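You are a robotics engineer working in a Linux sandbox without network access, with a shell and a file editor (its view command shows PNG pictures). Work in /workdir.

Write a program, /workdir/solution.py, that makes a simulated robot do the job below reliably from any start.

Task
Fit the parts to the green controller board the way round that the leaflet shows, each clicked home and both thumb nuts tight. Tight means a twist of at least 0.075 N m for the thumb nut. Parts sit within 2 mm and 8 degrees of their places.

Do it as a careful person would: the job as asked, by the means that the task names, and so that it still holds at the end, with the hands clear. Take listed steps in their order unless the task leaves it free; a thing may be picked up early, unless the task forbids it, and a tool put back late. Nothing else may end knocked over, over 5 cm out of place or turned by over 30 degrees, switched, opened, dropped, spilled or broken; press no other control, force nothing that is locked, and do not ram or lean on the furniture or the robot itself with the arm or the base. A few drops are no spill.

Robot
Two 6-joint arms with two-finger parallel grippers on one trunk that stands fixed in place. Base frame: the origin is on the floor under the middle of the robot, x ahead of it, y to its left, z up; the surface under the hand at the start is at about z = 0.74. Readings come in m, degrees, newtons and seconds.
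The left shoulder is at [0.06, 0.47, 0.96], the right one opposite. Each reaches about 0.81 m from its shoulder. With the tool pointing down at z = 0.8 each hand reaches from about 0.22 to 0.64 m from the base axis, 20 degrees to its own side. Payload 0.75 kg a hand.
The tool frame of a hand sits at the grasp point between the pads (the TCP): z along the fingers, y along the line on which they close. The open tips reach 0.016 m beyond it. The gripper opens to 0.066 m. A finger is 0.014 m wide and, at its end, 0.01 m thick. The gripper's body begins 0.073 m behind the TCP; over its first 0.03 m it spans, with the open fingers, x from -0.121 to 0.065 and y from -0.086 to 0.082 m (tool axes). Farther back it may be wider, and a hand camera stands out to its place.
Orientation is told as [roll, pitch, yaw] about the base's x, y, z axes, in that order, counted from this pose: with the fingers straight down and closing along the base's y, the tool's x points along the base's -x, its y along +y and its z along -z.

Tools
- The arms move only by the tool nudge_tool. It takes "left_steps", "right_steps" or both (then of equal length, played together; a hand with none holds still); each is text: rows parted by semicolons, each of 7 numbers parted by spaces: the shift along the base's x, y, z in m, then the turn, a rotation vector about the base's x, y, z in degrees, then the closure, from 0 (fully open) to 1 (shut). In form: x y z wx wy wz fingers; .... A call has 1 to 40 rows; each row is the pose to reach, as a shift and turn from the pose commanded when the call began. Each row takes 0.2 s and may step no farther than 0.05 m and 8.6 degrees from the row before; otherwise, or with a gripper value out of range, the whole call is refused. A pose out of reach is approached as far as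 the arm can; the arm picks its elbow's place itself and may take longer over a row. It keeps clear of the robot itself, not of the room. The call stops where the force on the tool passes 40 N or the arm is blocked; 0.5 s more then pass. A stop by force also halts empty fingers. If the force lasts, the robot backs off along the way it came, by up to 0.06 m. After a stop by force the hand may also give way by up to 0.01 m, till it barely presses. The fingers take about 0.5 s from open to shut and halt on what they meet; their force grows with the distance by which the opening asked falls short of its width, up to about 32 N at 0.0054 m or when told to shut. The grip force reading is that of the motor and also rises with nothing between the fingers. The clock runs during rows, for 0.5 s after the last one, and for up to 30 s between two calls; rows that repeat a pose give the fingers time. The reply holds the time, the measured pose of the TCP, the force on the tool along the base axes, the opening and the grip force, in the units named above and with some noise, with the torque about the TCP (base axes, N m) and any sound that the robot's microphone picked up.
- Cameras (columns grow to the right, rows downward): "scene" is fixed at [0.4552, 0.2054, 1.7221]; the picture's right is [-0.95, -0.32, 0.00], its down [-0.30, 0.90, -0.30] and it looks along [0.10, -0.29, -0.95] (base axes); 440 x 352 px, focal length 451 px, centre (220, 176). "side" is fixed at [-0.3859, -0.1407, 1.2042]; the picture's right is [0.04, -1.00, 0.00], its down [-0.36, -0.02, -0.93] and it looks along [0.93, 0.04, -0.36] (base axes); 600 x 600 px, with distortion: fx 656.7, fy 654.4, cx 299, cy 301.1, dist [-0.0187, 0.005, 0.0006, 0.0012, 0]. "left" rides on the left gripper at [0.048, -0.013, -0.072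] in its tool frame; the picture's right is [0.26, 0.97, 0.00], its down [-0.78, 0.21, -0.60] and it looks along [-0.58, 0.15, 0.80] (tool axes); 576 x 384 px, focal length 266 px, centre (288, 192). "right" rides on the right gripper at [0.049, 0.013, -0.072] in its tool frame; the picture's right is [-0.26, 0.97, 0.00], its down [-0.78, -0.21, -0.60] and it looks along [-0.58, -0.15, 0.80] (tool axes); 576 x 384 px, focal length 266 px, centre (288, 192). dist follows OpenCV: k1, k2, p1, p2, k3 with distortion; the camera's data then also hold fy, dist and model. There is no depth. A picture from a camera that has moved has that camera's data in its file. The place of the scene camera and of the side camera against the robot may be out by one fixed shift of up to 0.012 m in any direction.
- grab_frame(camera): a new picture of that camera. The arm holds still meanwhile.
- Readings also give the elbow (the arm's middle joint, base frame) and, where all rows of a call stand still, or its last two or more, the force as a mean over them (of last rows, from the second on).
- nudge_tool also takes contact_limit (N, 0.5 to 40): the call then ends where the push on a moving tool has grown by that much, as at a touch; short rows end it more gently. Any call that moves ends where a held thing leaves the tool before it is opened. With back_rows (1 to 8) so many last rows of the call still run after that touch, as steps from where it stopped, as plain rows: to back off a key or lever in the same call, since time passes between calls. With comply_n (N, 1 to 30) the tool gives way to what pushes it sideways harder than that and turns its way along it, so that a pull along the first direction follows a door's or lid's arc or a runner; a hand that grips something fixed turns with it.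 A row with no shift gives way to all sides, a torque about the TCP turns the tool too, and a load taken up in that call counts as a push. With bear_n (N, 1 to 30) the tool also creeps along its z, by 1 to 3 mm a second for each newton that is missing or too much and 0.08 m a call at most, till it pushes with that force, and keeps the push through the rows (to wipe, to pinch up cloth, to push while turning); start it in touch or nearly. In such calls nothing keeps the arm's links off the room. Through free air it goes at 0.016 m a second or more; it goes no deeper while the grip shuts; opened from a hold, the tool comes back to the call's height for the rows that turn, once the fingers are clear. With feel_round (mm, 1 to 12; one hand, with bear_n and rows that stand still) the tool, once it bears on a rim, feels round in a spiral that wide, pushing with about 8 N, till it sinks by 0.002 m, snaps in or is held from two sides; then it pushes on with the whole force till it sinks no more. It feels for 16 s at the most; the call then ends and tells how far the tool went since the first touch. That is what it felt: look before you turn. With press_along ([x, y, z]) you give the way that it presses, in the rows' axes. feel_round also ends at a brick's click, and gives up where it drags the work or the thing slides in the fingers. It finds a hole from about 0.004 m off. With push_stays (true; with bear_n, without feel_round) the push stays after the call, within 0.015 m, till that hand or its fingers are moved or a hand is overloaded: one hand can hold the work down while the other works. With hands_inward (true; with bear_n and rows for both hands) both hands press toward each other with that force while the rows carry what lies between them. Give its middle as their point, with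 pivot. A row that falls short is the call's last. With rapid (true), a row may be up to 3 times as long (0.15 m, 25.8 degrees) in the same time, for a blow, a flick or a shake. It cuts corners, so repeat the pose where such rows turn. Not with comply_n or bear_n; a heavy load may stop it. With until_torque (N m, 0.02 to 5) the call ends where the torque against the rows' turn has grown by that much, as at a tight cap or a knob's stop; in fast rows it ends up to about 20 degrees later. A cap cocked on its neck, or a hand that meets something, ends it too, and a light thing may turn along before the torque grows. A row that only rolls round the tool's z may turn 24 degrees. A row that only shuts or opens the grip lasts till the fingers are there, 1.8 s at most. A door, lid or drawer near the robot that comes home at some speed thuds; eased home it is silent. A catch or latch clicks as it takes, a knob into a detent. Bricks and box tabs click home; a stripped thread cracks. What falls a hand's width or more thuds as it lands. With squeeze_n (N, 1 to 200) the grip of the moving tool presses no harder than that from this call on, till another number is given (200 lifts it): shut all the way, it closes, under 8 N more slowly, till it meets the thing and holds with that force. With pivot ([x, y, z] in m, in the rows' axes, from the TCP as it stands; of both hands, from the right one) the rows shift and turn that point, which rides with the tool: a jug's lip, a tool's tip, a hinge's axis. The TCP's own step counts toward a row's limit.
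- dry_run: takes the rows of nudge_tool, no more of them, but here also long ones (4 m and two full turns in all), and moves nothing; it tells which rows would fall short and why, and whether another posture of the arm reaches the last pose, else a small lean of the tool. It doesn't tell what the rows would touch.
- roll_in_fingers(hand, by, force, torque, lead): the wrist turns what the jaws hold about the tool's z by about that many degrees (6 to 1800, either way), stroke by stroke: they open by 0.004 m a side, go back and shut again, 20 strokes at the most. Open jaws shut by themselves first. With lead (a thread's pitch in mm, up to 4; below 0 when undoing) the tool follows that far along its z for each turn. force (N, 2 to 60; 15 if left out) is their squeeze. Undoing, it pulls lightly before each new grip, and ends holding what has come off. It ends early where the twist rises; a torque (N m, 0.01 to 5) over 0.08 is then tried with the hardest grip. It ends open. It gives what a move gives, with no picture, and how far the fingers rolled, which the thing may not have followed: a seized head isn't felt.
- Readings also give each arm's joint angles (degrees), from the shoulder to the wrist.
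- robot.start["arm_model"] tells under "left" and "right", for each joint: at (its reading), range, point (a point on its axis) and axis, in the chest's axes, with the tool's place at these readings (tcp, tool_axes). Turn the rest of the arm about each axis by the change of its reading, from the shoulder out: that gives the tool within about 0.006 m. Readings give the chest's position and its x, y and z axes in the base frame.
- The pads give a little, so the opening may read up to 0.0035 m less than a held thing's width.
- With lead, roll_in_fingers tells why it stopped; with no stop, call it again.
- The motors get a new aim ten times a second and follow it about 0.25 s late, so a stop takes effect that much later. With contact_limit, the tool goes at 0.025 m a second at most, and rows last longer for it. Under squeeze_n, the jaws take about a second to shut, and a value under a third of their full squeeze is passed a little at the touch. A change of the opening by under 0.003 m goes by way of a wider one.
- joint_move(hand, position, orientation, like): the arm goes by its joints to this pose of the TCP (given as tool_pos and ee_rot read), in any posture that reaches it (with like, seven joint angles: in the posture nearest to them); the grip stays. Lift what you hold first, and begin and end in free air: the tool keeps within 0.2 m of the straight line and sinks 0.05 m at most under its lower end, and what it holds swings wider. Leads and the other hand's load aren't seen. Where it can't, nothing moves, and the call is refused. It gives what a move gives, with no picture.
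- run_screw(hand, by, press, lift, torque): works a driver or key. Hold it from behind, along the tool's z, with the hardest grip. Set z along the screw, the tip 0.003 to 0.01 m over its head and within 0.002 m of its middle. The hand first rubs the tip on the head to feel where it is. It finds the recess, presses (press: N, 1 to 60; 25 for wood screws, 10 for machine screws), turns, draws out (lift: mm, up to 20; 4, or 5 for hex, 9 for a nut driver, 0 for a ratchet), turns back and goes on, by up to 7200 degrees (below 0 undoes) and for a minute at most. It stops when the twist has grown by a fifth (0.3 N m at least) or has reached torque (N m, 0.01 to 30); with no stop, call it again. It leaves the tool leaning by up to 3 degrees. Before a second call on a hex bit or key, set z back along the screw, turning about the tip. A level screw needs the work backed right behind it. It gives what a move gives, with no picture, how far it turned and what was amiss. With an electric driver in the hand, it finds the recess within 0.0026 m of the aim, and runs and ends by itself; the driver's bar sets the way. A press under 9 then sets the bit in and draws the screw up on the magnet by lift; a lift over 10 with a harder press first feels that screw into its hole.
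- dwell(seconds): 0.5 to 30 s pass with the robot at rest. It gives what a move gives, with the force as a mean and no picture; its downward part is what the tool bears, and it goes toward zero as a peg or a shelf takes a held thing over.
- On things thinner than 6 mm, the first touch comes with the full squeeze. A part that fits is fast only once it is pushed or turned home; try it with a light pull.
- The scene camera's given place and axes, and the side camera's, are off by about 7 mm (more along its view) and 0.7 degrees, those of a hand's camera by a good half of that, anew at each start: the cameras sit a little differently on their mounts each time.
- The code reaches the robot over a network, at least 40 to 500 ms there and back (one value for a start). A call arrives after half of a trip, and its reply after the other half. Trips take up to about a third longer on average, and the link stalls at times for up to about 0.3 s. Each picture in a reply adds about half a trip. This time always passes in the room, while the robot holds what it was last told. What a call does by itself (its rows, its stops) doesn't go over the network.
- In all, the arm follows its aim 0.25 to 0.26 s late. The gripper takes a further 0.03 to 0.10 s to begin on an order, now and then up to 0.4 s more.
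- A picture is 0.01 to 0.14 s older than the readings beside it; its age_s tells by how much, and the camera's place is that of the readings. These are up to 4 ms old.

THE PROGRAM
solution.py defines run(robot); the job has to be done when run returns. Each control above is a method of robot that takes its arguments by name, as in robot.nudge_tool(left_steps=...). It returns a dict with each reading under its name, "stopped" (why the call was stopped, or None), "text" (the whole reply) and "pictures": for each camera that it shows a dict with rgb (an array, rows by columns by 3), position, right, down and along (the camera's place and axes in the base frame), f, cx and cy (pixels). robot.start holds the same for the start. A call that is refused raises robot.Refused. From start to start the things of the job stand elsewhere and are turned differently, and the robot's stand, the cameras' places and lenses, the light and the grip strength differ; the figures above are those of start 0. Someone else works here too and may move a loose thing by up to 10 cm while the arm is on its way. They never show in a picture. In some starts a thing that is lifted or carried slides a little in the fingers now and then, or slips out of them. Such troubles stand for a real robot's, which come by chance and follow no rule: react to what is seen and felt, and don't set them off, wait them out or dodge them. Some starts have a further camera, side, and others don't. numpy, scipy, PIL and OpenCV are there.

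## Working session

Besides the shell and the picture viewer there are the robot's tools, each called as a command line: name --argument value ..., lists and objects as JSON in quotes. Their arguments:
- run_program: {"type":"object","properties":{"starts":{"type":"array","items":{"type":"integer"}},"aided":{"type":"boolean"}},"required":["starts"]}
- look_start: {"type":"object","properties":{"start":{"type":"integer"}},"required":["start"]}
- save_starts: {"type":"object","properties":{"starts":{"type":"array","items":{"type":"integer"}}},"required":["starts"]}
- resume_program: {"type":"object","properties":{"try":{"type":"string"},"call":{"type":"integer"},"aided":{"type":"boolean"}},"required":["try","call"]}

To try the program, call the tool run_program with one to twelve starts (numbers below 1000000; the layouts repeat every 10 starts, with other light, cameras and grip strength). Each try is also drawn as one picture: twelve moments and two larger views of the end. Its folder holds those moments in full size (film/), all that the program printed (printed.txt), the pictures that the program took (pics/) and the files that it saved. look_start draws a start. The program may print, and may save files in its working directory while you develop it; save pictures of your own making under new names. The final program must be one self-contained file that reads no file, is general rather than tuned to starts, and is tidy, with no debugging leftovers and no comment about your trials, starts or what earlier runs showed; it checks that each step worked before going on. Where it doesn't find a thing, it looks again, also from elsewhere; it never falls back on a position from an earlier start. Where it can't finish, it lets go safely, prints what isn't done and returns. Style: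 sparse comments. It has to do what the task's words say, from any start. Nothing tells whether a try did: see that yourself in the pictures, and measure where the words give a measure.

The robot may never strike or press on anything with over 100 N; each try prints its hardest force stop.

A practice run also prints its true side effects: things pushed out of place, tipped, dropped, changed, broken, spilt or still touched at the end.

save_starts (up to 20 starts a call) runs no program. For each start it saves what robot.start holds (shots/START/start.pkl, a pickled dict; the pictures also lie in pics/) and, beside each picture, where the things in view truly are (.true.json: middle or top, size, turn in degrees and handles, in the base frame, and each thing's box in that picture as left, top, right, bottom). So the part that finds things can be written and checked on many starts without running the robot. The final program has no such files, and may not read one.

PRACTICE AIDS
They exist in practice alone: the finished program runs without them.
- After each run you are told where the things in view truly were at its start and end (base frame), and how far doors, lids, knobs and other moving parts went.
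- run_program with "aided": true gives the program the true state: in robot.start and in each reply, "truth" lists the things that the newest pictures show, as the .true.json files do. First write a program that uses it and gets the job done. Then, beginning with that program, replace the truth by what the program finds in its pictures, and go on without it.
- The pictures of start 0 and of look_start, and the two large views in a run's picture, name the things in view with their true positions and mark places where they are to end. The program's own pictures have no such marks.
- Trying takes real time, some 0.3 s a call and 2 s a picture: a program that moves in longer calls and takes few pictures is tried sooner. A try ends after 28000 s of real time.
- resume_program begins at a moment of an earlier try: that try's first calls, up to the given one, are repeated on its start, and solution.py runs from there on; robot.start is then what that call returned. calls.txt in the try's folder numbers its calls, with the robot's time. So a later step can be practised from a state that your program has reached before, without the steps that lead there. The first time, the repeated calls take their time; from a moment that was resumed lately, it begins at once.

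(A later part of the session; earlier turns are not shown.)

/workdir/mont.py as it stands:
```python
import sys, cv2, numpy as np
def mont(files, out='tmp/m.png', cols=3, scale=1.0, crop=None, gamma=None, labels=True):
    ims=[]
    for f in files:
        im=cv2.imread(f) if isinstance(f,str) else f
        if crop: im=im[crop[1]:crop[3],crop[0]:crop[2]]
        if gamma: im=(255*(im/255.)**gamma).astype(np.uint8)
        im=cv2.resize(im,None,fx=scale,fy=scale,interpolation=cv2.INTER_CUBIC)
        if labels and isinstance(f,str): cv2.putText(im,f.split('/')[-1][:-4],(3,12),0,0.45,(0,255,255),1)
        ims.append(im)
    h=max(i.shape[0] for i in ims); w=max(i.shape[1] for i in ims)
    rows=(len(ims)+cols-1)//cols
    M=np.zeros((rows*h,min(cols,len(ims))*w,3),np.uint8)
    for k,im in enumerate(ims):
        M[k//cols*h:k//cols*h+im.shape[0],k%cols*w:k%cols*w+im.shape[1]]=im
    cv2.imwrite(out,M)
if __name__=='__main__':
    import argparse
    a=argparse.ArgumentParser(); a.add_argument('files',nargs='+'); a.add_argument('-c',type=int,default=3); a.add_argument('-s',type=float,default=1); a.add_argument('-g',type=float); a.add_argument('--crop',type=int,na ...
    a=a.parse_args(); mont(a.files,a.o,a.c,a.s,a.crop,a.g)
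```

```bash
cd /workdir && cat src/work.py
```

```text
from plan import *

TIGHT = 0.09  # N m
THREAD = 2050  # a nut can't be down before it has turned this far
ALL_ROUND = [dict(spins=spins, slant=42) for spins in ((-150, -120, -90), (-30, 0, 30), (90, 120, 150))]
ASIDE = [(0, 0), (-1.7, 0), (1.7, 0), (0, -1.2), (0, 1.2)]


def note(*things):
    pass


def tag(text):
    pass


def found(match, shape, share):
    return match.share > share and match.score > 0.04 * shape.radius ** 2


def in_place(part, view, share):
    match = best_shift(part.shape, part.T, close_ups(part.shape, part.T, [view], 8), level_grid(6, 0.2))
    note('  placed', match.score / part.shape.radius ** 2, match.share, (inv(part.T) @ match.T)[:2, 3])
    return match.share > share and norm(match.T - part.T) < (4.5 if part.name == 'nut' else 2.4)


def triangulated(shape, T, views):
    """The pose that suits all the views, the last of them most; they also tell the error in its height."""
    T = refine(shape, T, close_ups(shape, T, views), level_grid(3, 0.1), steps=(3,)).T
    rows, wanted = [(0, 0, 1)], [0]
    for view, doubt in zip(views[::-1], (0.22, 0.35, 0.45)):
        sight = view.camera[:3, 3] - apply(T, shape.centre)
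        seen = best_shift(shape, T, close_ups(shape, T, [view]), level_grid(4, 0.1)).T
        rows += list(np.c_[np.eye(2), -sight[:2] / sight[2]] / doubt)
        wanted += list((seen - T)[:2, 3] / doubt)
    return shifted(T, np.linalg.lstsq(np.array(rows), wanted, rcond=None)[0].clip(-3, 3))


def squared(held, grasp, shape):
    """A part's pose in the tool's frame once the pads have centred it and turned it parallel."""
    ideal = inv(grasp.hold)
    centre = apply(ideal, shape.centre)
    pitched = turned(ideal, centre, rotvec(held @ grasp.hold) * (0, 1, 0))
    return shifted(pitched, (apply(held, shape.centre) - centre) * (1, 0, 1))


def load_shift(hand, view):
    """How far the held part is from its assumed place, in the one direction that the camera can tell, or None."""
    load = hand.load
    way = np.cross((0, 1, 0), load.centre - hand.mount[:3, 3])
    way /= norm(way)
    patch = Patch(view, hand.mount, load.centre, load.shape.radius + 7, load.shape.radius / 45)
    match = best_shift(load.shape, load.T, [patch], level_grid(5, 0.1) @ (way, (0, 0.3, 0), (0, 0, 0)))
    shift = (match.T - load.T)[:3, 3] @ way
    note('  hand', match.score, match.share, shift)
    return shift * way if match.share > 0.22 and abs(shift) < 4.8 else None


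class Handler(Planner):
    """Picks parts up and puts them down."""

    def inspect(self, part):
        """Look at a loose part and its neighbours from close by; from all round if it may have fallen over."""
        hands = [hand for hand in self.hands if hand.sightings]
        hands.sort(key=lambda hand: max(norm(part.centre - SHOULDER[hand.side]), 650) + 30 * (hand is self.helper))
        tag('inspect ' + part.name)
        if self.doubted(part):
            self.upset.add(part.name)
        upset = part.name in self.upset
        views = [self.look_at(hands[0], part.centre, 135, **way) for way in (ALL_ROUND if upset else [{}])]
        views = [view.without([BEAM, self.leaflet]) for view in views if view]
        if not views:
            return []
        T = search_fallen(part.shape, part.T, views, TABLE).T if upset else part.T
        if tilt(T) < 15 and T[2, 3] < TABLE + 8:
            match = search(part.shape, pose(None, (*T[:2, 3], TABLE)), views, 10)[0]
        else:
            match = refine(part.shape, T, close_ups(part.shape, T, views), level_grid(2, 0.1))
        note('inspect', part.name, match.score, match.share, untwist(inv(part.T) @ match.T)[[0, 1, 5]], tilt(match.T), apply(match.T, part.shape.centre))
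        seen = found(match, part.shape, 0.35 if tilt(match.T) < 1 else 0.42)
        if seen:
            # From so close, an unsure part has to stand comparison with all the other kinds again.
            part.T, part.score = match.T, np.inf if part.sure or upset else 0
        else:
            self.doubt(part)
        self.observe(views[-1:], 0.3)
        if not (seen and any(other.name == part.name and part.clashes(other) for other in self.loose)):
            raise Setback('the %s is not where it was' % part.name)
        part.score, part.share, part.sure = match.score, match.share, True
        self.enter(part)
        return views

    def opening(self, part, T, least):
        """A width at which the fingers pass between a part and its neighbours."""
        gap = self.gauge(part, table=False)

        def room(width):
            points = np.vstack([apply(backed(T, height), finger_points(width)) for height in (0, 8)])
            return min(gap(points), (width - least) / 2, 6.5) - width / 1000

        return max(np.arange(min(least + 5, OPEN - 1), OPEN, 2), key=room)

    def sight(self, hand, part, views):
        """Check on a part that the hand is about to grip, and add the picture to the views of it."""
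        view = hand.look().without([BEAM, self.leaflet])
        match = refine(part.shape, part.T, close_ups(part.shape, part.T, [view], 8), level_grid(6, 0.2))
        change = untwist(inv(part.T) @ match.T)
        note('  sight', match.score, match.share, change[[0, 1, 5]])
        if not found(match, part.shape, 0.28) or norm(change[:2]) > 5.5 or abs(change[5]) > 9:
            self.doubt(part)
            raise Setback('the %s is not where it was' % part.name)
        part.T = match.T
        views.append(view)
        return triangulated(part.shape, part.T, views)

    def pick(self, part, plan, views):
        hand, grasp = plan.hand, plan.grasp
        hold = inv(part.T) @ plan.start @ grasp.hold
        views = [view for view in views if view.hand is hand]
        width = self.opening(part, part.T @ hold, grasp.width)
        tag('hover ' + part.name)
        hand.grip(width)
        self.travel(hand, backed(part.T @ hold, 35))
        T = self.sight(hand, part, views)
        tag('down ' + part.name)
        error = hand.descend(T @ hold, 1.4)
        note('  down', error, T[2, 3] - TABLE)
        if norm(error) > (3 if plan.final else 5):
            raise Setback('the fingers did not get round the %s' % part.name)
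        T = self.sight(hand, part, views)
        tag('shut ' + part.name)
        hand.grip(0)
        note('  width', hand.width - grasp.width, T[2, 3] - TABLE, heading((inv(part.T) @ plan.start)[:3, 0]))
        hand.load = Part(part.name, squared(inv(hand.tool) @ T @ hold @ inv(grasp.hold), grasp, part.shape))
        shift = load_shift(hand, hand.look())
        seen = shift is not None and norm(shift) < 3
        if not (seen and -2.8 < hand.width - grasp.width < 0.1 if plan.final else hand.width > 6):
            part.T, hand.load = part.T @ hold @ inv(grasp.hold), None
            hand.grip(width)
            raise Setback('the grip on the %s failed' % part.name)
        self.loose.remove(part)
        if seen:
            hand.load.T = shifted(hand.load.T, shift)
        else:
            self.upset.add(part.name)
        self.lift(hand)

    def bring(self, hand, place, most=np.inf):
        """Carry the held part to well above a place and see how far it has slid; returns the view from there."""
        tag('carry')
        self.travel(hand, hand.pose_at(self.raised(hand, place @ inv(hand.load.T), CARRY)))
        tag('over ' + hand.load.name)
        view = hand.look()
        shift, down = load_shift(hand, view), -hand.tool[2, :3] * (1, 0, 1)
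        if (np.inf if shift is None else norm(shift)) > most:
            raise Setback('the %s is out of place in the fingers' % hand.load.name)
        if shift is None:
            return view
        if norm(shift) > 0.6 and shift @ down > 0.12 * norm(shift):
            slide = down * min(shift @ shift / (shift @ down), 6)
            shift = slide + shift * (1 - slide @ shift / (shift @ shift))
            note('SLID', norm(slide))
        hand.load.T = shifted(hand.load.T, shift)
        return view

    def release(self, hand, T, spare):
        part = Part(hand.load.name, T)
        hand.rest()
        hand.load = None
        hand.grip(hand.width + spare)
        return part

    def set_down(self, hand, place):
        tag('stage')
        self.bring(hand, place)
        note('  set down', hand.descend(lifted(place @ inv(hand.load.T), 1), 3))
        hand.glide(lifted(place @ inv(hand.load.T), -1.5))
        part = self.release(hand, place, 14)
        self.loose.append(part)
        if part.fallen:
            self.lose(part)
        hand.rise(30)

    def put_back(self, hand):
        """Leave the held part on a free spot of the table."""
        part = Part(hand.load.name, hand.tool @ hand.load.T)
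        held = Choice(0, Grasp(inv(hand.load.T), hand.width + 3, 0), part.T)
        plan = self.staging(part, hand, [held], [Choice(grasp.cost, grasp, None) for grasp in grasps(part.name)])
        if plan.cost == np.inf:
            raise Setback('there is no room to put the %s down' % part.name)
        self.set_down(hand, plan.goal)


class Fitter(Handler):
    """Fits parts to the board."""

    def seat_seen(self, view, seat):
        """A seat's pose as the board's print shows it from here."""
        marks = register(view, self.board, 2)
        local = seat if marks is None else view.camera @ inv(marks[0]) @ inv(self.board) @ seat
        note('  board', marks and len(marks[1][0]), untwist(inv(seat) @ local))
        return local if norm((local - seat)[:3, 3]) < 3 else seat

    def push(self, hand, T, force):
        """Push down towards T, harder step by step, until something snaps or the force is reached."""
        for more in (0, 5, 5, 5, 5, 5, 5):
            if hand.snapped or hand.force[2] > force:
                break
            hand.glide(T, push=more)
            note('   ', more, (hand.tool - T)[:3, 3] @ self.board[:3, :3], hand.force[2], hand.snapped)

    def insert(self, hand, seat):
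        """Bring the held part into its socket or onto its stud; after a miss, aim a little aside."""
        name, fit = hand.load.name, FITS[hand.load.name]
        for aside in ASIDE:
            place = self.seat_seen(self.bring(hand, seat, 1.2 if any(aside) else 5), seat)
            T = place @ inv(hand.load.T)
            aim, hand.snapped = shifted(T, rz(heading(T[:3, 1]) - 90)[:, :2] @ aside), False
            note('  over', hand.descend(lifted(aim, fit.depth + 1.5)), aside)
            tag('push ' + name)
            hand.glide(lifted(aim, fit.depth - 3), 0.4)
            note('    in', (hand.tool - T)[:3, 3] @ self.board[:3, :3], hand.force[2])
            self.push(hand, aim, 9 if name == 'nut' else 18)
            if self.on_thread(hand) if name == 'nut' else hand.snapped or (hand.tool - T)[2, 3] < 3.7:
                return self.release(hand, place, 8)
            note('MISS')
            hand.rest()
            hand.line(lifted(aim, 30))
        self.upset.add(name)
        raise Setback('the %s did not go in' % name)

    def on_thread(self, hand):
        """Give the nut a first turn and try it with a light pull."""
        start = hand.tool[2, 3]
        hand.spin(min(hand.aim[5] + 100, self.spin_room(hand, hand.aim)[1]))
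        hand.rest()
        for _ in range(6):
            hand.rise(3)
            note('    pull', hand.tool[2, 3] - start, hand.force[2])
            if hand.tool[2, 3] - start > 2.5:
                return False
            if hand.force[2] < -13:
                return True
        return False

    def spin_room(self, hand, q):
        """The widest range of the wrist's roll in which the gripper keeps clear of everything."""
        gap, rolls = self.gauge(), np.arange(-150, 151, 10)
        runs = ndimage.label([self.room(gap, hand.pose_at(np.r_[q[:5], roll]), BODY) > 8 for roll in rolls])[0]
        if runs.astype(bool).sum() < 4:
            raise Setback('there is no room to turn the nut')
        return rolls[runs == np.bincount(runs)[1:].argmax() + 1][[0, -1]]

    def take_nut(self, hand, T, roll):
        """Let go of the nut, roll the wrist back and grip it anew."""
        hand.grip(25)
        if (T - hand.tool)[2, 3] > 1.7:
            hand.rise(30)  # or the tips would catch on the display's glass
        hand.spin(roll)
        if norm((T - hand.tool)[:3, 3] * (0.9, 0.9, 1)) > 1.7:
            hand.line(lifted(T, 30))
            note('  centre', hand.descend(T))
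            hand.rest()
        hand.grip(0)
        note('   grip', hand.width, (hand.tool - T)[:3, 3])
        if not 13 < hand.width < 18:
            raise Setback('the fingers missed the nut')

    def tighten(self, hand, nut):
        """Run the nut down stroke by stroke, until it stands up to more than the twist asked for."""
        tag('tighten')
        for lean in np.arange(0, 7, 1.5):
            T = tool_pose(apply(nut.T, (0, 0, 6 + lean / 6)), heading(hand.outward(nut.centre)), lean)
            q = hand.solve(T @ pose(None, (0, 0, -13.6)))
            if q[2] > 42:
                break
        first, last = self.spin_room(hand, q)
        T = hand.pose_at(np.r_[q[:5], first]) @ pose(None, (-0.5, 0, 0))
        note('  strokes', lean, q, first, last)
        hand.grip(25)
        self.travel(hand, lifted(T, 30))
        tight = False
        for _ in range(int(3300 / (last - first)) + 2):
            self.take_nut(hand, lifted(T, 3 / nut.tries * max(0, 1 - nut.turned / THREAD)), first)
            if tight:
                # A stop on torque turns the wrist back a little, so the last stroke is a plain one.
                hand.spin(min(first + 150, last))
                break
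            if nut.turned + last - first < THREAD:
                hand.spin(last)
            elif hand.meets_twist(last, TIGHT):
                tight = nut.turned > THREAD and hand.aim[5] - first < 60
                hand.rest()
            nut.turned += hand.aim[5] - first
            note('     ', nut.turned, tight, hand.aim[5], hand.reply[hand.side + '_ft_torque'][2])
        hand.grip(25)
        hand.rise(30)
        return tight

    def press(self, hand, part):
        """Press a part home with the fingertips: it has to snap, or to stand a second press at its full depth."""
        tag('press ' + part.name)
        gap = self.gauge(part)
        choice = min((self.choose(hand, gap, part.shape, part.T, grasp) for grasp in presses(part.name)), key=cost_of)
        if choice.cost == np.inf:
            raise Setback('there is no room to press the %s home' % part.name)
        T = choice.place @ choice.grasp.hold
        self.travel(hand, lifted(T, 35))
        hand.grip(choice.grasp.width)
        hand.snapped = False
        note('  press', 180 - tilt(T), hand.descend(lifted(T, 5), 1.3))
        hand.glide(lifted(T, 1), 0.4)
        self.push(hand, T, 26)
        firm = hand.force[2] > 20 and -3 < (hand.tool - T)[2, 3] < 0.8
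        hand.line(lifted(T, 30))
        return hand.snapped or firm and part.tries > 1

    def calibrate_helper(self):
        hand = self.helper
        tag('helper')
        x = 40 * np.sign(apply(inv(self.board), SHOULDER[hand.side])[0])
        board = None
        for spins in ((120, 150), (-30, 0, 30), (-120, -150), (-90, 90)):
            view = self.look_at(hand, apply(self.board, (x, -10, 0)), 200, spins=spins)
            if view is None:
                continue
            if board is None:
                seen = spot_board(view)[1]
                seen = seen if seen[:3, 0] @ self.board[:3, 0] > 0 else seen @ pose(rz(180))
            marks = register(view, seen if board is None else board, 12 if board is None else 8)
            note('helper', marks and len(marks[1][0]))
            if marks:
                hand.sightings.append((view.joints, marks[1]))
                board = calibrate(hand, seen if board is None else board, True)
        if board is None:
            raise Setback('the second hand could not see the board')
        self.join_frames(board)

    def join_frames(self, board):
        """Find both waists' errors from where each arm sees the board."""
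        def apart(turns):
            A, B = (turned(T, SHOULDER[hand.side], (0, 0, turn))
                    for T, hand, turn in zip((self.board, board), (self.main, self.helper), turns))
            return np.r_[untwist(inv(A) @ B)[[0, 1, 5]] / (2, 2, 0.3), turns / 2]

        turns = least_squares(apart, np.zeros(2)).x
        note('waists', turns, apart(turns)[:3] * (2, 2, 0.3))
        self.main.offsets[0] += turns[0]
        self.helper.offsets[0] += turns[1]
        change = turned(pose(), SHOULDER[self.main.side], (0, 0, turns[0]))
        self.board, self.leaflet = change @ self.board, (change @ self.leaflet[0], *self.leaflet[1:])
        self.ground = [apply(change, (*point, 0))[:2] for point in self.ground]
        for part in self.loose + self.fitted:
            part.T = change @ part.T

    def stayed(self, step, seat):
        """Whether a part that got away stands on its seat after all, and so counts as placed."""
        part = Part(step.name, seat)
        tag('stayed ' + part.name)
        if not any(other.tries and part.clashes(other) for other in self.loose):
            view = self.look_at(self.main, part.centre, 135)
            if view and in_place(part, view, 0.53):
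                note('STAYED')
                self.loose = [other for other in self.loose if not part.clashes(other)]
                self.placed[step] = part
        return step in self.placed

    def fetch(self, step):
        """Move a loose part one stage on: to a better spot on the table, or onto its seat."""
        seat = self.board @ pose(None, step[1:])
        if step.name in self.upset and self.stayed(step, seat):
            return
        plan, part = min(((self.plan(part, seat), part) for part in self.seek(step.name)),
                         key=lambda pair: pair[0].cost + 6 * self.doubted(pair[1]))
        if plan.hand is self.helper and not self.helper.sightings:
            return self.calibrate_helper()
        views = self.inspect(part)
        plan = self.plan(part, seat)
        if plan.cost == np.inf:
            for other in self.loose:
                if not other.sure and other.share < 0.5 and other.distance(part.centre) < 120:
                    self.doubt(other)
            plan = self.plan(part, seat)
        note('plan', step.name, plan.hand.side, plan.final, plan.cost, plan.grasp and lean_of(plan.grasp.hold), part.centre)
        if plan.cost == np.inf:
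            self.doubts.append(copy(part))
            raise Setback('the %s is out of reach' % step.name)
        if not plan.hand.sightings:
            return self.calibrate_helper()
        self.pick(part, plan, views)
        if not plan.final:
            return self.set_down(plan.hand, plan.goal)
        part = self.placed[step] = self.insert(plan.hand, plan.goal)
        plan.hand.rise(30)
        part.home = plan.hand.snapped and step.name != 'nut'

    def finish(self, step):
        """Tighten a placed nut or press a part home. One that is off its seat or won't go home is loose again."""
        part, nut = self.placed[step], step.name == 'nut'
        part.tries += 1
        tag('left ' + part.name)
        view = self.look_at(self.main, part.centre, 135)
        if view and not in_place(part, view, 0.25) or part.tries > 3 and not nut:
            note('ASTRAY')
            self.upset.add(step.name)
            self.loose.append(self.placed.pop(step))
        else:
            part.home = (self.tighten if nut else self.press)(self.main, part)

    def free_hand(self):
        """Get the working hand up and empty, whatever it was doing."""
        hand = self.active
        if hand is None:
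            return
        tag('free')
        if hand.load:
            hand.grip(0)
        elif hand.closure == 1 and hand.width > 6:
            hand.grip(hand.width + 9)
        self.lift(hand)
        if hand.load and hand.width > 6:
            self.put_back(hand)
        elif hand.load:
            note('LOST')
            part, hand.load = Part(hand.load.name, hand.tool @ hand.load.T), None
            self.lose(part)
            self.upset.add(part.name)
            hand.grip(OPEN)
            self.search_board(part.name)

    def done(self, step):
        return step in self.placed and self.placed[step].home

    def fit(self, step):
        """Work on one step until it is done or has gone wrong too often."""
        self.failures, self.doubts = [], []
        note('STEP', STEPS.index(step), step.name)
        for _ in range(14):
            try:
                self.free_hand()
                (self.finish if step in self.placed else self.fetch)(step)
            except Exception as setback:
                note('SETBACK', setback)
                self.reasons[step] = setback
                self.failures.append(self.trying)
                if isinstance(setback, Missing):
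                    return
            if self.done(step):
                return

    def withdraw(self):
        for _ in range(4):
            try:
                self.free_hand()
                if self.active:
                    self.park(self.active)
                return
            except Setback as setback:
                note('SETBACK', setback)
                self.failures.append(self.trying)
        print('The hand could not be cleared.')

    def work(self):
        self.wake()
        self.find_board()
        note(self.main.side, self.main.offsets, self.main.mount_shift, self.board[:3, 3], heading(self.board[:3, 0]))
        tag('survey')
        self.survey()
        note(' '.join('%s:%d' % (p.name[:3], p.score) for p in self.loose))
        display = next(step for step in STEPS if step.name == 'display')
        for step in STEPS * 3:
            if not self.done(step) and (step.name != 'nut' or self.done(display)):
                self.fit(step)


def run(robot):
    fitter = Fitter(robot)
    try:
        fitter.work()
    except Setback as setback:
        print('Stopped: %s.' % setback)
    finally:
        fitter.withdraw()
    left = [step for step in STEPS if not fitter.done(step)]
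    for step in left:
        print('Not done: the %s at (%d, %d); %s.' % (*step[:3], fitter.reasons.get(step, 'it is not fast')))
    if not left:
        print('All parts are home and both nuts are tight.')
```

```bash
cd /workdir && grep -n "STEP 13" -A60 runs/038_start243/notes.txt | cut -c1-200 | head -120; cat tmp/cl.py; cat sh2.py
```

```text
293:894 STEP 13 knob
294-913 inspect knob 20 0.42 [-0.8 -0.0 0.0] 0.00 [205.5 -127.0 748.5]
295-923 plan knob right True 2.16 -30 [205.5 -127.0 748.5]
296-928   sight 8.81 0.35 [-0.2 -0.2 0.0]
297-928 SETBACK the knob is not where it was
298-956 inspect knob -1.51 0.25 [3.4 7.3 0.0] 0.00 [232.4 -82.7 748.5]
299-956 SETBACK the knob is not where it was
300-968 inspect knob 36 0.50 [0.0 5.8 1.5] 0.00 [189.9 -244.5 748.5]
301-976 plan knob right True 2.76 -24 [189.9 -244.5 748.5]
302-981   sight -8.46 0.12 [3.4 6.0 0.0]
303-981 SETBACK the knob is not where it was
304-1011 inspect knob -9.45 0.13 [-10.4 6.9 0.0] 0.00 [209.4 -258.8 748.5]
305-1011 SETBACK the knob is not where it was
306-1041 inspect knob 40 0.50 [-1.1 0.5 0.0] 0.00 [205.8 -127.1 748.5]
307-1058 plan knob right True 2.29 -24 [205.8 -127.1 748.5]
308-1063   sight 13 0.39 [-0.4 -0.4 0.0]
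309-1067   down [0.6 1.0 -0.4] -0.05
310-1068   sight 11 0.37 [0.4 -0.4 0.0]
311-1068 SETBACK the knob is not where it was
312-1074   placed -0.00 0.25 [5.8 1.1]
313-1123 inspect knob -24 0.03 [51.2 -4.9 -62.1] 78 [272.2 -113.2 762.5]
314-1123 SETBACK the knob is not where it was
315-1127   placed -0.01 0.24 [2.5 3.1]
316-1154 inspect knob 1.10 0.26 [4.1 15.8 -3.1] 86 [383.1 119.8 755.8]
317-1154 SETBACK the knob is not where it was
318-1159   placed 0.01 0.29 [-3.5 -1.9]
319-1179 inspect knob 1.79 0.27 [4.2 -11.1 32.3] 72 [338.6 160.6 757.9]
320-1179 SETBACK the knob is not where it was
321-1184   placed 0.03 0.34 [-3.2 -2.2]
322-1197 inspect knob -4.59 0.22 [3.6 20.1 -70.1] 92 [334.6 98.5 754.2]
323-1197 SETBACK the knob is not where it was
324-1202   placed 0.01 0.29 [-3.2 -2.2]
325-1236 inspect knob -12 0.19 [-0.3 17.4 10.4] 77 [229.2 -21.9 752.5]
326-1236 SETBACK the knob is not where it was
327-1240   placed 0.01 0.27 [-4.5 -2.0]
328-1264 inspect knob -11 0.17 [-4.2 -3.0 -27.5] 25 [247.5 -53.1 754.5]
329-1264 SETBACK the knob is not where it was
330-1269   placed 0.00 0.26 [4.3 -0.8]
331-1275 inspect knob 35 0.54 [10.1 -6.9 -162.4] 101 [161.9 -149.8 759.4]
332-1277 plan knob right False inf None [161.9 -149.8 759.4]
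333-1277 SETBACK the knob is out of reach
334-1281   placed 0.01 0.27 [2.7 0.2]
335-1286 inspect knob 16 0.41 [6.2 3.6 -72.9] 35 [166.0 -140.9 759.9]
336-1286 SETBACK the knob is not where it was
337-1290   placed 0.00 0.26 [2.8 0.0]
338-1308 inspect knob 17 0.37 [-4.5 -3.1 22.7] 36 [196.1 -100.9 753.3]
339-1308 SETBACK the knob is not where it was
340:1308 STEP 13 knob
341-1312   placed -0.00 0.25 [-2.1 6.5]
342-1350 inspect knob -8.11 0.20 [9.2 -5.8 -27.0] 102 [239.5 -112.9 752.3]
343-1350 SETBACK the knob is not where it was
344-1355   placed 0.00 0.27 [3.1 -2.8]
345-1377 inspect knob 35 0.47 [0.3 -0.4 0.0] 0.00 [205.6 -127.3 748.5]
346-1386 plan knob right True 1.84 -18 [205.6 -127.3 748.5]
347-1391   sight 7.69 0.34 [-1.2 2.8 0.0]
348-1391 SETBACK the knob is not where it was
349-1397   placed -0.00 0.25 [0.1 -8.5]
350-1431 inspect knob 36 0.48 [0.1 0.4 0.0] 0.00 [206.0 -127.1 748.5]
351-1443 plan knob right True 3.19 -30 [206.0 -127.1 748.5]
352-1448   sight 9.30 0.35 [-0.4 -0.2 0.0]
353-1448 SETBACK the knob is not where it was
354-1454   placed -0.00 0.25 [-1.3 -1.0]
355-1460 inspect knob 63 0.66 [-1.4 -14.7 136.4] 61 [191.8 -219.5 753.7]
356-1468 plan knob right False 57 -82 [191.8 -219.5 753.7]
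357-1473   sight 10 0.39 [4.5 -23.4 -1.0]
358-1473 SETBACK the knob is not where it was
359-1479   placed 0.02 0.31 [-2.6 0.5]
360-1511 inspect knob -5.27 0.22 [6.2 -22.5 -41.3] 118 [234.4 -59.7 753.2]
361-1511 SETBACK the knob is not where it was
362-1516   placed 0.01 0.28 [-2.8 -3.4]
363-1537 inspect knob -24 0.04 [7.2 -63.2 -0.0] 0.00 [344.2 48.4 748.5]
364-1537 SETBACK the knob is not where it was
365-1542   placed 0.01 0.28 [-3.0 1.0]
366-1569 inspect knob 10 0.33 [9.6 -4.6 -19.8] 103 [218.7 -49.6 758.8]
367-1569 SETBACK the knob is not where it was
368-1573   placed 0.01 0.28 [4.5 0.3]
369-1589 inspect knob -14 0.18 [3.6 13.5 20.8] 88 [217.5 -79.6 754.8]
370-1589 SETBACK the knob is not where it was
371-1593   placed -0.01 0.23 [-3.3 0.1]
372-1624 inspect knob -16 0.04 [33.1 -13.4 120.8] 84 [303.6 -77.2 751.9]
373-1624 SETBACK the knob is not where it was
374-1629   placed -0.01 0.23 [-2.4 -3.3]
375-1648 inspect knob 5.63 0.30 [-3.7 8.4 -2.2] 42 [175.2 -85.5 753.6]
376-1648 SETBACK the knob is not where it was
377-1652   placed -0.01 0.23 [-1.4 -1.1]
378-1680 inspect knob -14 0.17 [2.5 40.4 1.6] 73 [254.9 -39.3 756.0]
379-1680 SETBACK the knob is not where it was
380-1684   placed -0.01 0.23 [-2.8 -2.9]
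381-1719 inspect knob -3.13 0.23 [-0.2 -11.0 -11.6] 83 [246.0 -15.1 751.9]
382-1719 SETBACK the knob is not where it was
383-1724   placed 0.01 0.30 [4.0 -4.2]
384-1744 inspect knob -3.89 0.23 [-0.5 -16.3 15.3] 73 [406.2 -290.7 753.0]
385-1744 SETBACK the knob is not where it was
386-1748   placed -0.01 0.24 [3.3 -2.6]
387-1762 inspect knob 4.50 0.30 [-0.3 7.1 -7.7] 77 [357.3 -216.5 752.5]
388-1762 SETBACK the knob is not where it was
389:1762 STEP 13 knob
390-1766   placed -0.02 0.22 [3.7 0.6]
391-1785 inspect knob 37 0.48 [0.9 -0.6 0.0] 0.00 [205.7 -127.4 748.5]
392-1792 plan knob right True 1.52 -18 [205.7 -127.4 748.5]
393-1797   sight 17 0.42 [-0.4 -0.2 0.0]
394-1801   down [0.2 1.2 -0.1] -0.83
395-1802   sight 15 0.40 [0.6 0.2 0.0]
396-1803   width -0.90 -0.53 0.00
397-1804   hand 16 0.44 -0.00
398-1809   hand 16 0.44 -0.30
399-1809   board 39 [-0.1 0.2 -0.4 -0.0 -0.1 0.1]
400-1813   over [-0.2 0.0 -0.2] (0, 0)
401-1814     in [-0.2 0.0 8.7] 3.60
402-1815     0 [-0.6 0.2 0.4] 5.50 False
403-1816     5 [-0.5 0.3 -0.6] 9.90 True
404-1821 END 2249 344
"""cl.py RUN A B: calls with true-frame tool position"""
import sys; sys.path.insert(0,'/workdir')
from vis import *
L=load(sys.argv[1],False); a,b=int(sys.argv[2]),int(sys.argv[3])
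for c in L['calls']:
    if a<=c['n']<=b and c['name']!='dry_run':
        r=c['reply']; side=c['args'].get('hand') or [k for k in c['args'] if k.endswith('steps')][0][:-6]
        turn=Rotation.from_euler('xyz',r[side+'_ee_rot'],degrees=True).as_matrix(); q=inverse(side,pose(turn@DOWN,np.array(r[side+'_tool_pos'])*1000))
        T=forward(side,q+c['offsets'][side]); rows=c['args'].get(side+'_steps','').split(';')
        print(c['n'],c['tag'][:9],c['name'][:5],len(rows),T[:3,3].round(1),'q',q.round(1),'F',r[side+'_force'],'w',r[side+'_gripper_width'],news(r)[:70])
import sys,pickle,cv2,numpy as np,argparse
from mont import mont
a=argparse.ArgumentParser(); a.add_argument('f'); a.add_argument('idx',nargs='*'); a.add_argument('-c',type=int,default=3); a.add_argument('-s',type=float,default=1); a.add_argument('-g',type=float); a.add_argument('--crop',type=int,nargs=4); a.add_argument('-r',action='store_true'); a.add_argument('-l',action='store_true')
a=a.parse_args()
L=pickle.load(open(a.f if a.f.endswith('pkl') else f'runs/{a.f}/log.pkl','rb'))['log']
if a.l: print(' '.join(f"{i}:{p['tag']}" for i,p in enumerate(L))); sys.exit()
idx=[]
for t in a.idx: idx+=[i for i,p in enumerate(L) if p['n']==int(t[1:])] if t[0]=='n' and t[1:].isdigit() else [int(t)] if t.lstrip('-').isdigit() else [i for i,p in enumerate(L) if all(w in p['tag'] for w in t.split('+'))]
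ims=[]
for i in idx:
    im=cv2.imread(f'runs/{a.f}/own/%d.png'%L[i]['n']) if 'file' in L[i] else L[i]['rgb']; im=(cv2.imdecode(im,1) if im.ndim==1 else im)[:,:,::-1].copy()
    if a.crop: im=im[a.crop[1]:a.crop[3],a.crop[0]:a.crop[2]].copy()
    if a.r: im=im[::-1,::-1].copy()
    if a.g: im=(255*(im/255.)**a.g).astype(np.uint8)
    im=cv2.resize(im,None,fx=a.s,fy=a.s,interpolation=cv2.INTER_CUBIC)
    cv2.putText(im,f"{i} n{L[i]['n']} {L[i]['tag']}",(3,12),0,0.45,(0,255,255),1)
    ims.append(im)
mont(ims,cols=a.c)
```

```bash
cd /workdir && grep -n "STEP 13" -A40 runs/038_start253/notes.txt | cut -c1-200 | head -60; for r in runs/0*_start*3; do [ -f $r/notes.txt ] && echo $r $(grep -c "knob is not" $r/notes.txt); done; cat dev.py | head -80
```

```text
279:871 STEP 13 knob
280-884 inspect knob 43 0.59 [0.4 -0.3 1.3] 0.00 [203.5 -128.0 748.5]
281-892 plan knob right True 1.71 -18 [203.5 -128.0 748.5]
282-897   sight 9.35 0.34 [-0.2 0.0 0.0]
283-897 SETBACK the knob is not where it was
284-933 inspect knob 47 0.54 [-0.1 0.9 0.0] 0.00 [203.4 -128.0 748.5]
285-944 plan knob right True 3.19 -30 [203.4 -128.0 748.5]
286-949   sight 7.80 0.33 [0.2 -0.2 0.0]
287-949 SETBACK the knob is not where it was
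288-955   placed -0.01 0.22 [-3.4 -2.0]
289-983 inspect knob 12 0.35 [-5.7 12.4 -4.1] 69 [186.9 -170.7 753.2]
290-983 SETBACK the knob is not where it was
291-987   placed -0.01 0.23 [-0.9 3.1]
292-1017 inspect knob 15 0.36 [8.6 -4.7 -3.0] 75 [188.9 -296.8 752.8]
293-1017 SETBACK the knob is not where it was
294-1021   placed -0.03 0.18 [4.4 -2.6]
295-1040 inspect knob 3.84 0.29 [28.1 43.1 -101.5] 133 [163.3 -227.6 754.0]
296-1040 SETBACK the knob is not where it was
297-1044   placed -0.01 0.24 [1.0 -3.8]
298-1060 inspect knob 11 0.34 [-1.0 10.4 -27.4] 66 [188.8 -272.1 753.5]
299-1060 SETBACK the knob is not where it was
300-1064   placed -0.01 0.24 [0.8 -6.4]
301-1087 inspect knob -12 0.18 [-1.3 -8.8 41.3] 63 [217.1 -251.6 753.6]
302-1087 SETBACK the knob is not where it was
303-1091   placed -0.01 0.24 [-6.6 -0.5]
304-1111 inspect knob 4.06 0.30 [-0.5 -4.5 25.6] 73 [189.1 -250.0 752.9]
305-1111 SETBACK the knob is not where it was
306-1115   placed -0.04 0.15 [4.6 -2.8]
307-1144 inspect knob -14 0.14 [0.6 -9.2 114.7] 89 [245.4 -183.4 751.7]
308-1144 SETBACK the knob is not where it was
309-1149   placed -0.04 0.16 [4.3 -2.8]
310-1165 inspect knob 20 0.38 [-1.4 1.7 28.0] 36 [194.1 -252.8 756.4]
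311-1165 SETBACK the knob is not where it was
312-1169   placed -0.02 0.21 [-1.9 4.1]
313-1218 inspect knob 27 0.43 [-0.1 -0.4 0.0] 0.00 [203.3 -128.0 748.5]
314-1235 plan knob right True 3.73 -30 [203.3 -128.0 748.5]
315-1240   sight -2.36 0.22 [0.4 -0.4 0.0]
316-1240 SETBACK the knob is not where it was
317-1246   placed -0.01 0.22 [-2.7 -1.6]
318-1259 inspect knob 2.31 0.28 [-11.0 16.5 35.6] 0.00 [445.3 -281.9 748.5]
319-1259 SETBACK the knob is not where it was
--
328:1313 STEP 13 knob
329-1319   placed -0.01 0.22 [-1.8 -1.9]
330-1335 inspect knob 28 0.43 [-11.0 -9.1 -18.7] 0.00 [203.5 -128.1 748.5]
331-1343 plan knob right True 1.71 -18 [203.5 -128.1 748.5]
332-1348   sight 15 0.39 [-0.2 0.2 0.0]
333-1352   down [0.1 1.3 0.4] -0.34
334-1353   sight 15 0.39 [0.2 -0.4 0.0]
335-1354   width -1.30 0.28 0.00
336-1355   hand 12 0.39 0.40
337-1360   hand 25 0.55 -0.70
338-1360   board 32 [-0.1 -0.1 0.3 0.2 0.1 0.1]
339-1364   over [-0.7 0.1 -0.1] (0, 0)
340-1365     in [-0.3 0.6 9.9] 4.40
341-1366     0 [-0.3 0.4 0.8] 5.90 False
342-1367     5 [-0.9 0.2 -0.5] 7.10 True
343-1372 END 1820 235
runs/025_start33 8
runs/029_start43 0
runs/030_start53 0
runs/031_start63 3
runs/032_start83 0
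runs/033_start103 0
runs/033_start113 0
runs/033_start93 0
runs/036_start203 0
runs/037_start203 0
runs/037_start213 0
runs/037_start223 0
runs/037_start233 1
runs/038_start243 27
runs/038_start253 14
import os, sys, time, pickle, json
import numpy as np, cv2
from scipy.spatial.transform import Rotation as Rot

R0 = np.diag([-1., 1., -1.])
def rot_of(rpy): return Rot.from_euler('xyz', rpy, degrees=True).as_matrix() @ R0
def rpy_of(R): return Rot.from_matrix(R @ R0).as_euler('xyz', degrees=True)
def rz(a): return Rot.from_euler('z', a, degrees=True).as_matrix()
def ry(a): return Rot.from_euler('y', a, degrees=True).as_matrix()
def rx(a): return Rot.from_euler('x', a, degrees=True).as_matrix()
def tool(yaw, lean=0., roll=0.):
    return rz(yaw) @ ry(-lean) @ rx(roll) @ R0

class Arm:
    def __init__(s, robot, name):
        s.r, s.n = robot, name
        s.last = robot.start
        s.p = np.array(robot.start[name+'_tool_pos']); s.R = rot_of(robot.start[name+'_ee_rot'])
        s.g = 0. if robot.start[name+'_gripper_width']>0.06 else 1.
        s.log = []
    def rows(s, p, R, g, step=0.04, turn=8.):
        d = np.array(p) - s.p; w = Rot.from_matrix(R @ s.R.T).as_rotvec(degrees=True)
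        n = int(max(1, np.ceil(np.linalg.norm(d)/step), np.ceil(np.linalg.norm(w)/turn)))
        return ';'.join(' '.join('%.5f' % v for v in [*(d*k/n), *(w*k/n), g]) for k in range(1, n+1))
    def go(s, p=None, R=None, g=None, step=0.04, hold=0, **kw):
        p = s.p if p is None else np.array(p, float); R = s.R if R is None else R; g = s.g if g is None else g
        t = s.rows(p, R, g, step)
        t += (';' + t.split(';')[-1]) * hold
        r = s.r.nudge_tool(**{s.n+'_steps': t}, **kw)
        s.p, s.R, s.g, s.last = p, R, g, r
        if r['stopped']: print('STOP', r['stopped'])
        return r
    def pos(s): return np.array(s.last[s.n+'_tool_pos'])
    def rot(s): return rot_of(s.last[s.n+'_ee_rot'])
    def snap(s, tag='', cam=None):
        cam = cam or s.n
        r = s.r.grab_frame(camera=cam)
        pic = dict(r['pictures'][cam]); pic['tag'] = tag; pic['cam'] = cam
        pic['read'] = {k: v for k, v in s.last.items() if k not in ('pictures', 'text', 'arm_model')}
        pic['cmd'] = (s.p.copy(), s.R.copy(), s.g)
        s.log.append(pic)
        return pic
    def save(s, name='log.pkl'):
        pickle.dump(s.log, open(name, 'wb'))

def rays(pic, uv):
    uv = np.asarray(uv, float)
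    x = (uv[..., 0]-pic['cx'])/pic['f']; y = (uv[..., 1]-pic['cy'])/pic.get('fy', pic['f'])
    return x[..., None]*pic['right'] + y[..., None]*pic['down'] + pic['along']
def onplane(pic, uv, z):
    d = rays(pic, uv); t = (z-pic['position'][2])/d[..., 2]
    return pic['position'] + t[..., None]*d
def project(pic, P):
    d = np.asarray(P)-pic['position']; z = d@pic['along']
    return np.stack([pic['cx']+pic['f']*(d@pic['right'])/z, pic['cy']+pic.get('fy', pic['f'])*(d@pic['down'])/z], -1)
def ortho(pic, z, x0, x1, y0, y1, res):
    xs = np.arange(x1, x0, -res); ys = np.arange(y1, y0, -res)
    X, Y = np.meshgrid(xs, ys, indexing='ij')
    uv = project(pic, np.stack([X, Y, np.full_like(X, z)], -1)).astype(np.float32)
    return cv2.remap(pic['rgb'], uv[..., 0], uv[..., 1], cv2.INTER_CUBIC)

SH = {'left': np.array([0.06, 0.47, 0.96]), 'right': np.array([0.06, -0.47, 0.96])}
L1, L2, L3, KINK = 0.30585, 0.3, 0.1997, 11.227
def ik(side, p, R):
    """waist (ccw), shoulder, elbow, forearm roll, wrist pitch, wrist roll; None if out of reach"""
    w = np.asarray(p) - R[:, 2]*L3 - SH[side]
    r = np.hypot(w[0], w[1]); d = np.hypot(r, w[2])
    c = (d*d-L1*L1-L2*L2)/(2*L1*L2)
    if abs(c) > 1: return None
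    bend = np.arccos(c)
    a1 = np.arctan2(r, w[2]) - np.arctan2(L2*np.sin(bend), L1+L2*np.cos(bend))
    q0 = np.degrees(np.arctan2(w[1], w[0])); q1 = np.degrees(a1)-KINK; q2 = np.degrees(bend)+KINK
    F = rz(q0) @ ry(q1+q2)
    M = F.T @ R @ rz(180)
    q4 = np.degrees(np.arccos(np.clip(M[2, 2], -1, 1)))
    q3 = np.degrees(np.arctan2(M[1, 2], M[0, 2]))
    q5 = np.degrees(np.arctan2(M[2, 1], -M[2, 0]))
    return np.array([q0, q1, q2, q3, q4, (q5+360) % 360-180])
def ok(side, p, R):
    q = ik(side, p, R)
```

```bash
cd /workdir && python sh2.py 038_start243 n913 n928 n1063 n1068 n1391 n1797 -c 3 && cat src/match.py && cat src/view.py
```

```text
from view import *

OPPONENT = np.array([[0.71, -0.71, 0], [0.41, 0.41, -0.82]], np.float32).T


def features(rgb):
    """Hue and edge direction, which both change little with the light."""
    tint = rgb @ OPPONENT / (rgb.mean(2, keepdims=True) + 0.12)
    logs = np.log(rgb + 0.08)
    gx, gy = (cv2.Sobel(logs, cv2.CV_32F, *order, scale=1 / 8) for order in ((1, 0), (0, 1)))
    xx, yy, xy = ((a * b).sum(2) for a, b in ((gx, gx), (gy, gy), (gx, gy)))
    edges = np.dstack([xx - yy, 2 * xy]) / (xx + yy + 0.008)[..., None]
    return np.dstack([tint * 0.9 / np.sqrt(0.3 + (tint ** 2).sum(2, keepdims=True)), 0.7 * edges])


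class Patch:
    """A piece of a picture round a point, as a camera turned towards that point would show it."""

    def __init__(self, view, camera, centre, radius, cell):
        ahead = centre - camera[:3, 3]
        self.distance = norm(ahead)
        right = np.cross(camera[:3, 1], ahead)
        right /= norm(right)
        ahead = ahead / self.distance
        self.frame = pose(np.array([right, np.cross(ahead, right), ahead]).T, camera[:3, 3])
        self.cell = max(cell, 0.8 * self.distance / FOCAL)
        self.half = int(radius / self.cell) + 3
        self.ticks = np.arange(-self.half, self.half + 1) * self.cell / self.distance
        u, v = np.meshgrid(self.ticks, self.ticks)
        pixels = project(camera, apply(self.frame, np.dstack([u, v, np.ones_like(u)])))
        soft = 0.5 * self.cell * FOCAL / self.distance
        self.rgb = sample(blur(view.image(), soft), pixels) / view.white
        glare = cv2.erode(np.float32(sample(view.rgb, pixels).min(2) > 240), np.ones((4, 4)))
        self.usable = (view.shows(pixels) * (1 - glare))[..., None]
        self.rgb /= np.percentile(self.rgb.mean(2), 60) + 1e-3
        self.features = features(blur(self.rgb, 0.5)) * self.usable

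    def draw(self, shape, T):
        """The shape's picture, and the row and column of its corner."""
        place = inv(self.frame) @ T
        corners = apply(place, shape.corners)
        cells = corners[:, 1::-1] / corners[:, 2:] * self.distance / self.cell + self.half
        low, high = np.floor(cells.min(0)).astype(int) - 3, np.ceil(cells.max(0)).astype(int) + 4
        v, u = ((np.arange(a, b, 0.5, dtype=np.float32) - 0.25 - self.half) * self.cell / self.distance
                for a, b in zip(low, high))
        return blur(cv2.resize(shape.draw(place, u, v), None, fx=0.5, fy=0.5, interpolation=cv2.INTER_AREA), 0.75), low

    def scores(self, shape, T, reach):
        """For each shift of up to reach cells: the match, the edges found and the edges expected."""
        picture, corner = self.draw(shape, T)
        wanted = features(picture)
        size = (wanted.shape[1] + 2 * reach, wanted.shape[0] + 2 * reach)
        shift = np.float32([[1, 0, reach - corner[1]], [0, 1, reach - corner[0]]])
        seen = np.vstack([cv2.warpAffine(image, shift, size, flags=cv2.INTER_NEAREST).reshape(*size[::-1], -1).T
                          for image in (self.features, self.usable)])
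        tint, edges = np.split(wanted.T, 2)
        padded = [fft.next_fast_len(length, True) for length in size]
        a = fft.rfft2(seen, padded)
        b = fft.rfft2([*tint, *edges, (tint ** 2).sum(0), (edges ** 2).sum(0)], padded).conj()
        found, expected = (a[2:4] * b[2:4]).sum(0), a[4] * b[5]
        match = 2 * ((a[:2] * b[:2]).sum(0) + found) - 0.6 * (a[4] * b[4] + expected)
        return fft.irfft2([match, found, expected], padded).T[:2 * reach + 1, :2 * reach + 1] * self.cell ** 2

    def cells(self, points):
        p = apply(inv(self.frame), points)
        return p[..., :2] / p[..., 2:] * self.distance / self.cell


Match = namedtuple('Match', 'T score share')
score_of = attrgetter('score')


def level_grid(reach, step):
    ticks = np.arange(-reach, reach + step / 2, step)
    x, y = np.meshgrid(ticks, ticks)
    return np.dstack([x, y, 0 * x])


def turned(T, centre, turn):
    return pose(None, centre) @ pose(rotation(turn)) @ pose(None, -centre) @ T


def best_shift(shape, T, patches, shifts):
    total, centre = 0, apply(T, shape.centre)
    for patch in patches:
        moves = patch.cells(centre + shifts) - patch.cells(centre)
        reach = int(np.abs(moves).max()) + 3
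        total += cv2.remap(patch.scores(shape, T, reach), (moves + reach).astype(np.float32), None, cv2.INTER_CUBIC)
    best = np.unravel_index(total[..., 0].argmax(), total.shape[:2])
    score, found, expected = total[best] / len(patches)
    return Match(shifted(T, shifts[best]), score, found / (expected + 8))


def best_turn(shape, T, patches, shifts, axis, angles):
    centre = apply(T, shape.centre)
    return [best_shift(shape, turned(T, centre, np.multiply(axis, angle)), patches, shifts) for angle in angles]


def refine(shape, T, patches, shifts, axis=(0, 0, 1), steps=(8, 4)):
    for step in steps if shape.period or tilt(T) > 1 else ():
        a, b, c = best_turn(shape, T, patches, shifts, axis, (-step, 0, step))
        turn = step * np.clip((c.score - a.score) / max(2 * (2 * b.score - a.score - c.score), 1e-6), -1.2, 1.2)
        T = best_turn(shape, b.T, patches, shifts, axis, [turn])[0].T
    return best_shift(shape, T, patches, shifts)


def close_ups(shape, T, views, reach=4, cells=45):
    return [Patch(view, view.camera, apply(T, shape.centre), shape.radius + reach, shape.radius / cells)
            for view in views]


def turns(shape, T, step):
    return np.arange(0, (shape.period or 1) if tilt(T) < 1 else 360, step)


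def search(shape, T, views, reach):
    """The best matches of the shape on its level near T, in any heading."""
    angles = turns(shape, T, 12)
    trials = best_turn(shape, T, close_ups(shape, T, views, reach, 22), level_grid(reach, shape.radius / 22),
                       (0, 0, 1), angles)
    scores = np.array([trial.score for trial in trials])
    peaks = [i for i in np.argsort(-scores) if scores[i] >= max(np.roll(scores, 1)[i], np.roll(scores, -1)[i])]
    patches = close_ups(shape, trials[peaks[0]].T, views)
    return sorted((refine(shape, trials[i].T, patches, level_grid(2.5, 0.1)) for i in peaks[:3]),
                  key=score_of, reverse=True)


def resting(shape, T, level):
    return lifted(T, level - apply(T, shape.corners)[:, 2].min())


def attitudes(shape, level, slanting=False):
    """The shape's poses on a level with each of its sides up, or with each edge and corner too."""
    ups = [up for up in product((-1, 0, 1), repeat=3) if 0 < norm(up) < (2 if slanting else 1.1)]
    return [resting(shape, pose(ry(-np.degrees(np.arccos(z / norm((x, y, z))))) @ rz(-heading((x, y)))), level)
            for x, y, z in ups if shape.period or x >= 0 == y]


def rough_matches(shape, point, patches, rests, reach):
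    """For each pose of rest, the best match in any heading within reach of a point."""
    starts = [shifted(rest, (point - apply(rest, shape.centre)) * (1, 1, 0)) for rest in rests]
    return [max(best_turn(shape, T, patches, level_grid(reach, patches[0].cell), (0, 0, 1),
                          turns(shape, T, min(30, 700 / shape.radius))), key=score_of) for T in starts]


def settle(shape, T, patches, step, floor):
    """Refine a pose about all axes and in its height over a floor."""
    for axis in np.eye(3):
        T = refine(shape, T, patches, level_grid(3, 0.25), axis, (step,)).T
    T = best_shift(shape, T, patches, level_grid(5, 0.25)[..., [0, 2, 1]]).T
    return best_shift(shape, max(T, resting(shape, T, floor), key=lambda T: T[2, 3]), patches, level_grid(3, 0.1))


def search_fallen(shape, T, views, floor):
    """The best match of the shape near T in any attitude."""
    centre = apply(T, shape.centre)
    rests = [lifted(rest, centre[2] - apply(rest, shape.centre)[2]) for rest in attitudes(shape, 0, True)]
    matches = rough_matches(shape, centre, close_ups(shape, T, views, 14, 16), rests, 14)
    for count, step, cells in ((10, 22, 22), (5, 12, 30), (2, 6, 45)):
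        poses = [match.T for match in sorted(matches, key=score_of, reverse=True)[:count]]
        if count == 2:
            poses += [poses[0] @ turned(pose(), shape.solids[0][0].mean(0), 180 * axis) for axis in np.eye(3)]
        patches = close_ups(shape, poses[0], views, 8, cells)
        matches = [settle(shape, U, patches, step, floor) for U in poses]
    return max(matches, key=score_of)
from shapes import *

FOCAL, MIDDLE = 266.5, np.array([287.5, 191.5])
MOUNT = {'left': twist([48.3, -12.75, -72.8, -31.18, -23.97, 72.42]),
         'right': twist([48.3, 12.75, -72.8, -25.72, -33.35, 100.78])}


def project(camera, points):
    p = apply(inv(camera), points)
    return p[..., :2] / np.maximum(p[..., 2:], 1e-3) * FOCAL + MIDDLE


def rays(camera, pixels):
    flat = (np.asarray(pixels, float) - MIDDLE) / FOCAL
    return flat @ camera[:3, :2].T + camera[:3, 2]


def on_level(camera, pixels, z):
    d = rays(camera, pixels)
    return camera[:3, 3] + d * (z - camera[2, 3]) / d[..., 2:]


def sample(image, pixels, border=cv2.BORDER_REPLICATE):
    grid = np.clip(pixels, -1e4, 1e4).astype(np.float32)
    if grid.ndim == 2:
        return sample(image, grid[None], border)[0]
    return cv2.remap(image, grid, None, cv2.INTER_LINEAR, borderMode=border)


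def blur(image, sigma):
    return cv2.GaussianBlur(image, (0, 0), sigma)


def across(runs):
    return runs[..., ::-1] * (1, -1) / (norm(runs, axis=-1, keepdims=True) + 1e-9)


def white_of(rgb):
    """The commonest of the pale tints in a picture."""
    pixels = cv2.resize(rgb, None, fx=0.125, fy=0.125, interpolation=cv2.INTER_AREA).reshape(-1, 3) + 1.0
    tints = pixels / pixels.mean(1, keepdims=True)
    weights = np.minimum(pixels.mean(1), 80) ** 2 * (pixels.max(1) < 250) + 1e-6
    white = np.ones(3)
    for spread in (0.25, 0.15, 0.1, 0.07, 0.05):
        white = np.average(tints, 0, weights * np.exp(-0.5 * (norm(tints - white, axis=1) / spread) ** 2) + 1e-30)
    return white.astype(np.float32)


class View:
    """A hand camera's picture, with the joint readings at the time."""

    def __init__(self, hand, picture, width):
        self.hand, self.width, self.rgb = hand, width, picture['rgb']
        axes = np.array([picture['right'], picture['down'], picture['along']]).T
        camera = pose(Rotation.from_matrix(axes).as_matrix(), np.array(picture['position']) * 1000)
        self.joints = inverse(hand.side, camera @ inv(MOUNT[hand.side]))
        self.white = white_of(self.rgb)
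        self.clear = np.ones(self.rgb.shape[:2], np.uint8)
        for sign in (1, -1):
            corners = project(hand.mount, finger(sign, width, 70)[0])
            cv2.fillConvexPoly(self.clear, cv2.convexHull(corners.astype(np.int32)), 0)
        self.clear = cv2.erode(self.clear, np.ones((7, 7)))

    @property
    def tool(self):
        return forward(self.hand.side, self.joints + self.hand.offsets)

    @property
    def camera(self):
        return self.tool @ self.hand.mount

    def image(self):
        return self.rgb.astype(np.float32)

    def without(self, boxes):
        """A copy in which these boxes, like the fingers, count as hiding the scene."""
        view = copy(self)
        view.clear = self.clear.copy()
        for T, low, high in boxes:
            points = apply(inv(self.camera) @ T, box_skin(low, high, 50))
            points = points[points[:, 2] > 15]
            if len(points):
                cv2.fillConvexPoly(view.clear, cv2.convexHull(project(pose(), points).astype(np.int32)), 0)
        return view

    def shows(self, pixels):
        return sample(self.clear, pixels, cv2.BORDER_CONSTANT).astype(np.float32)
```

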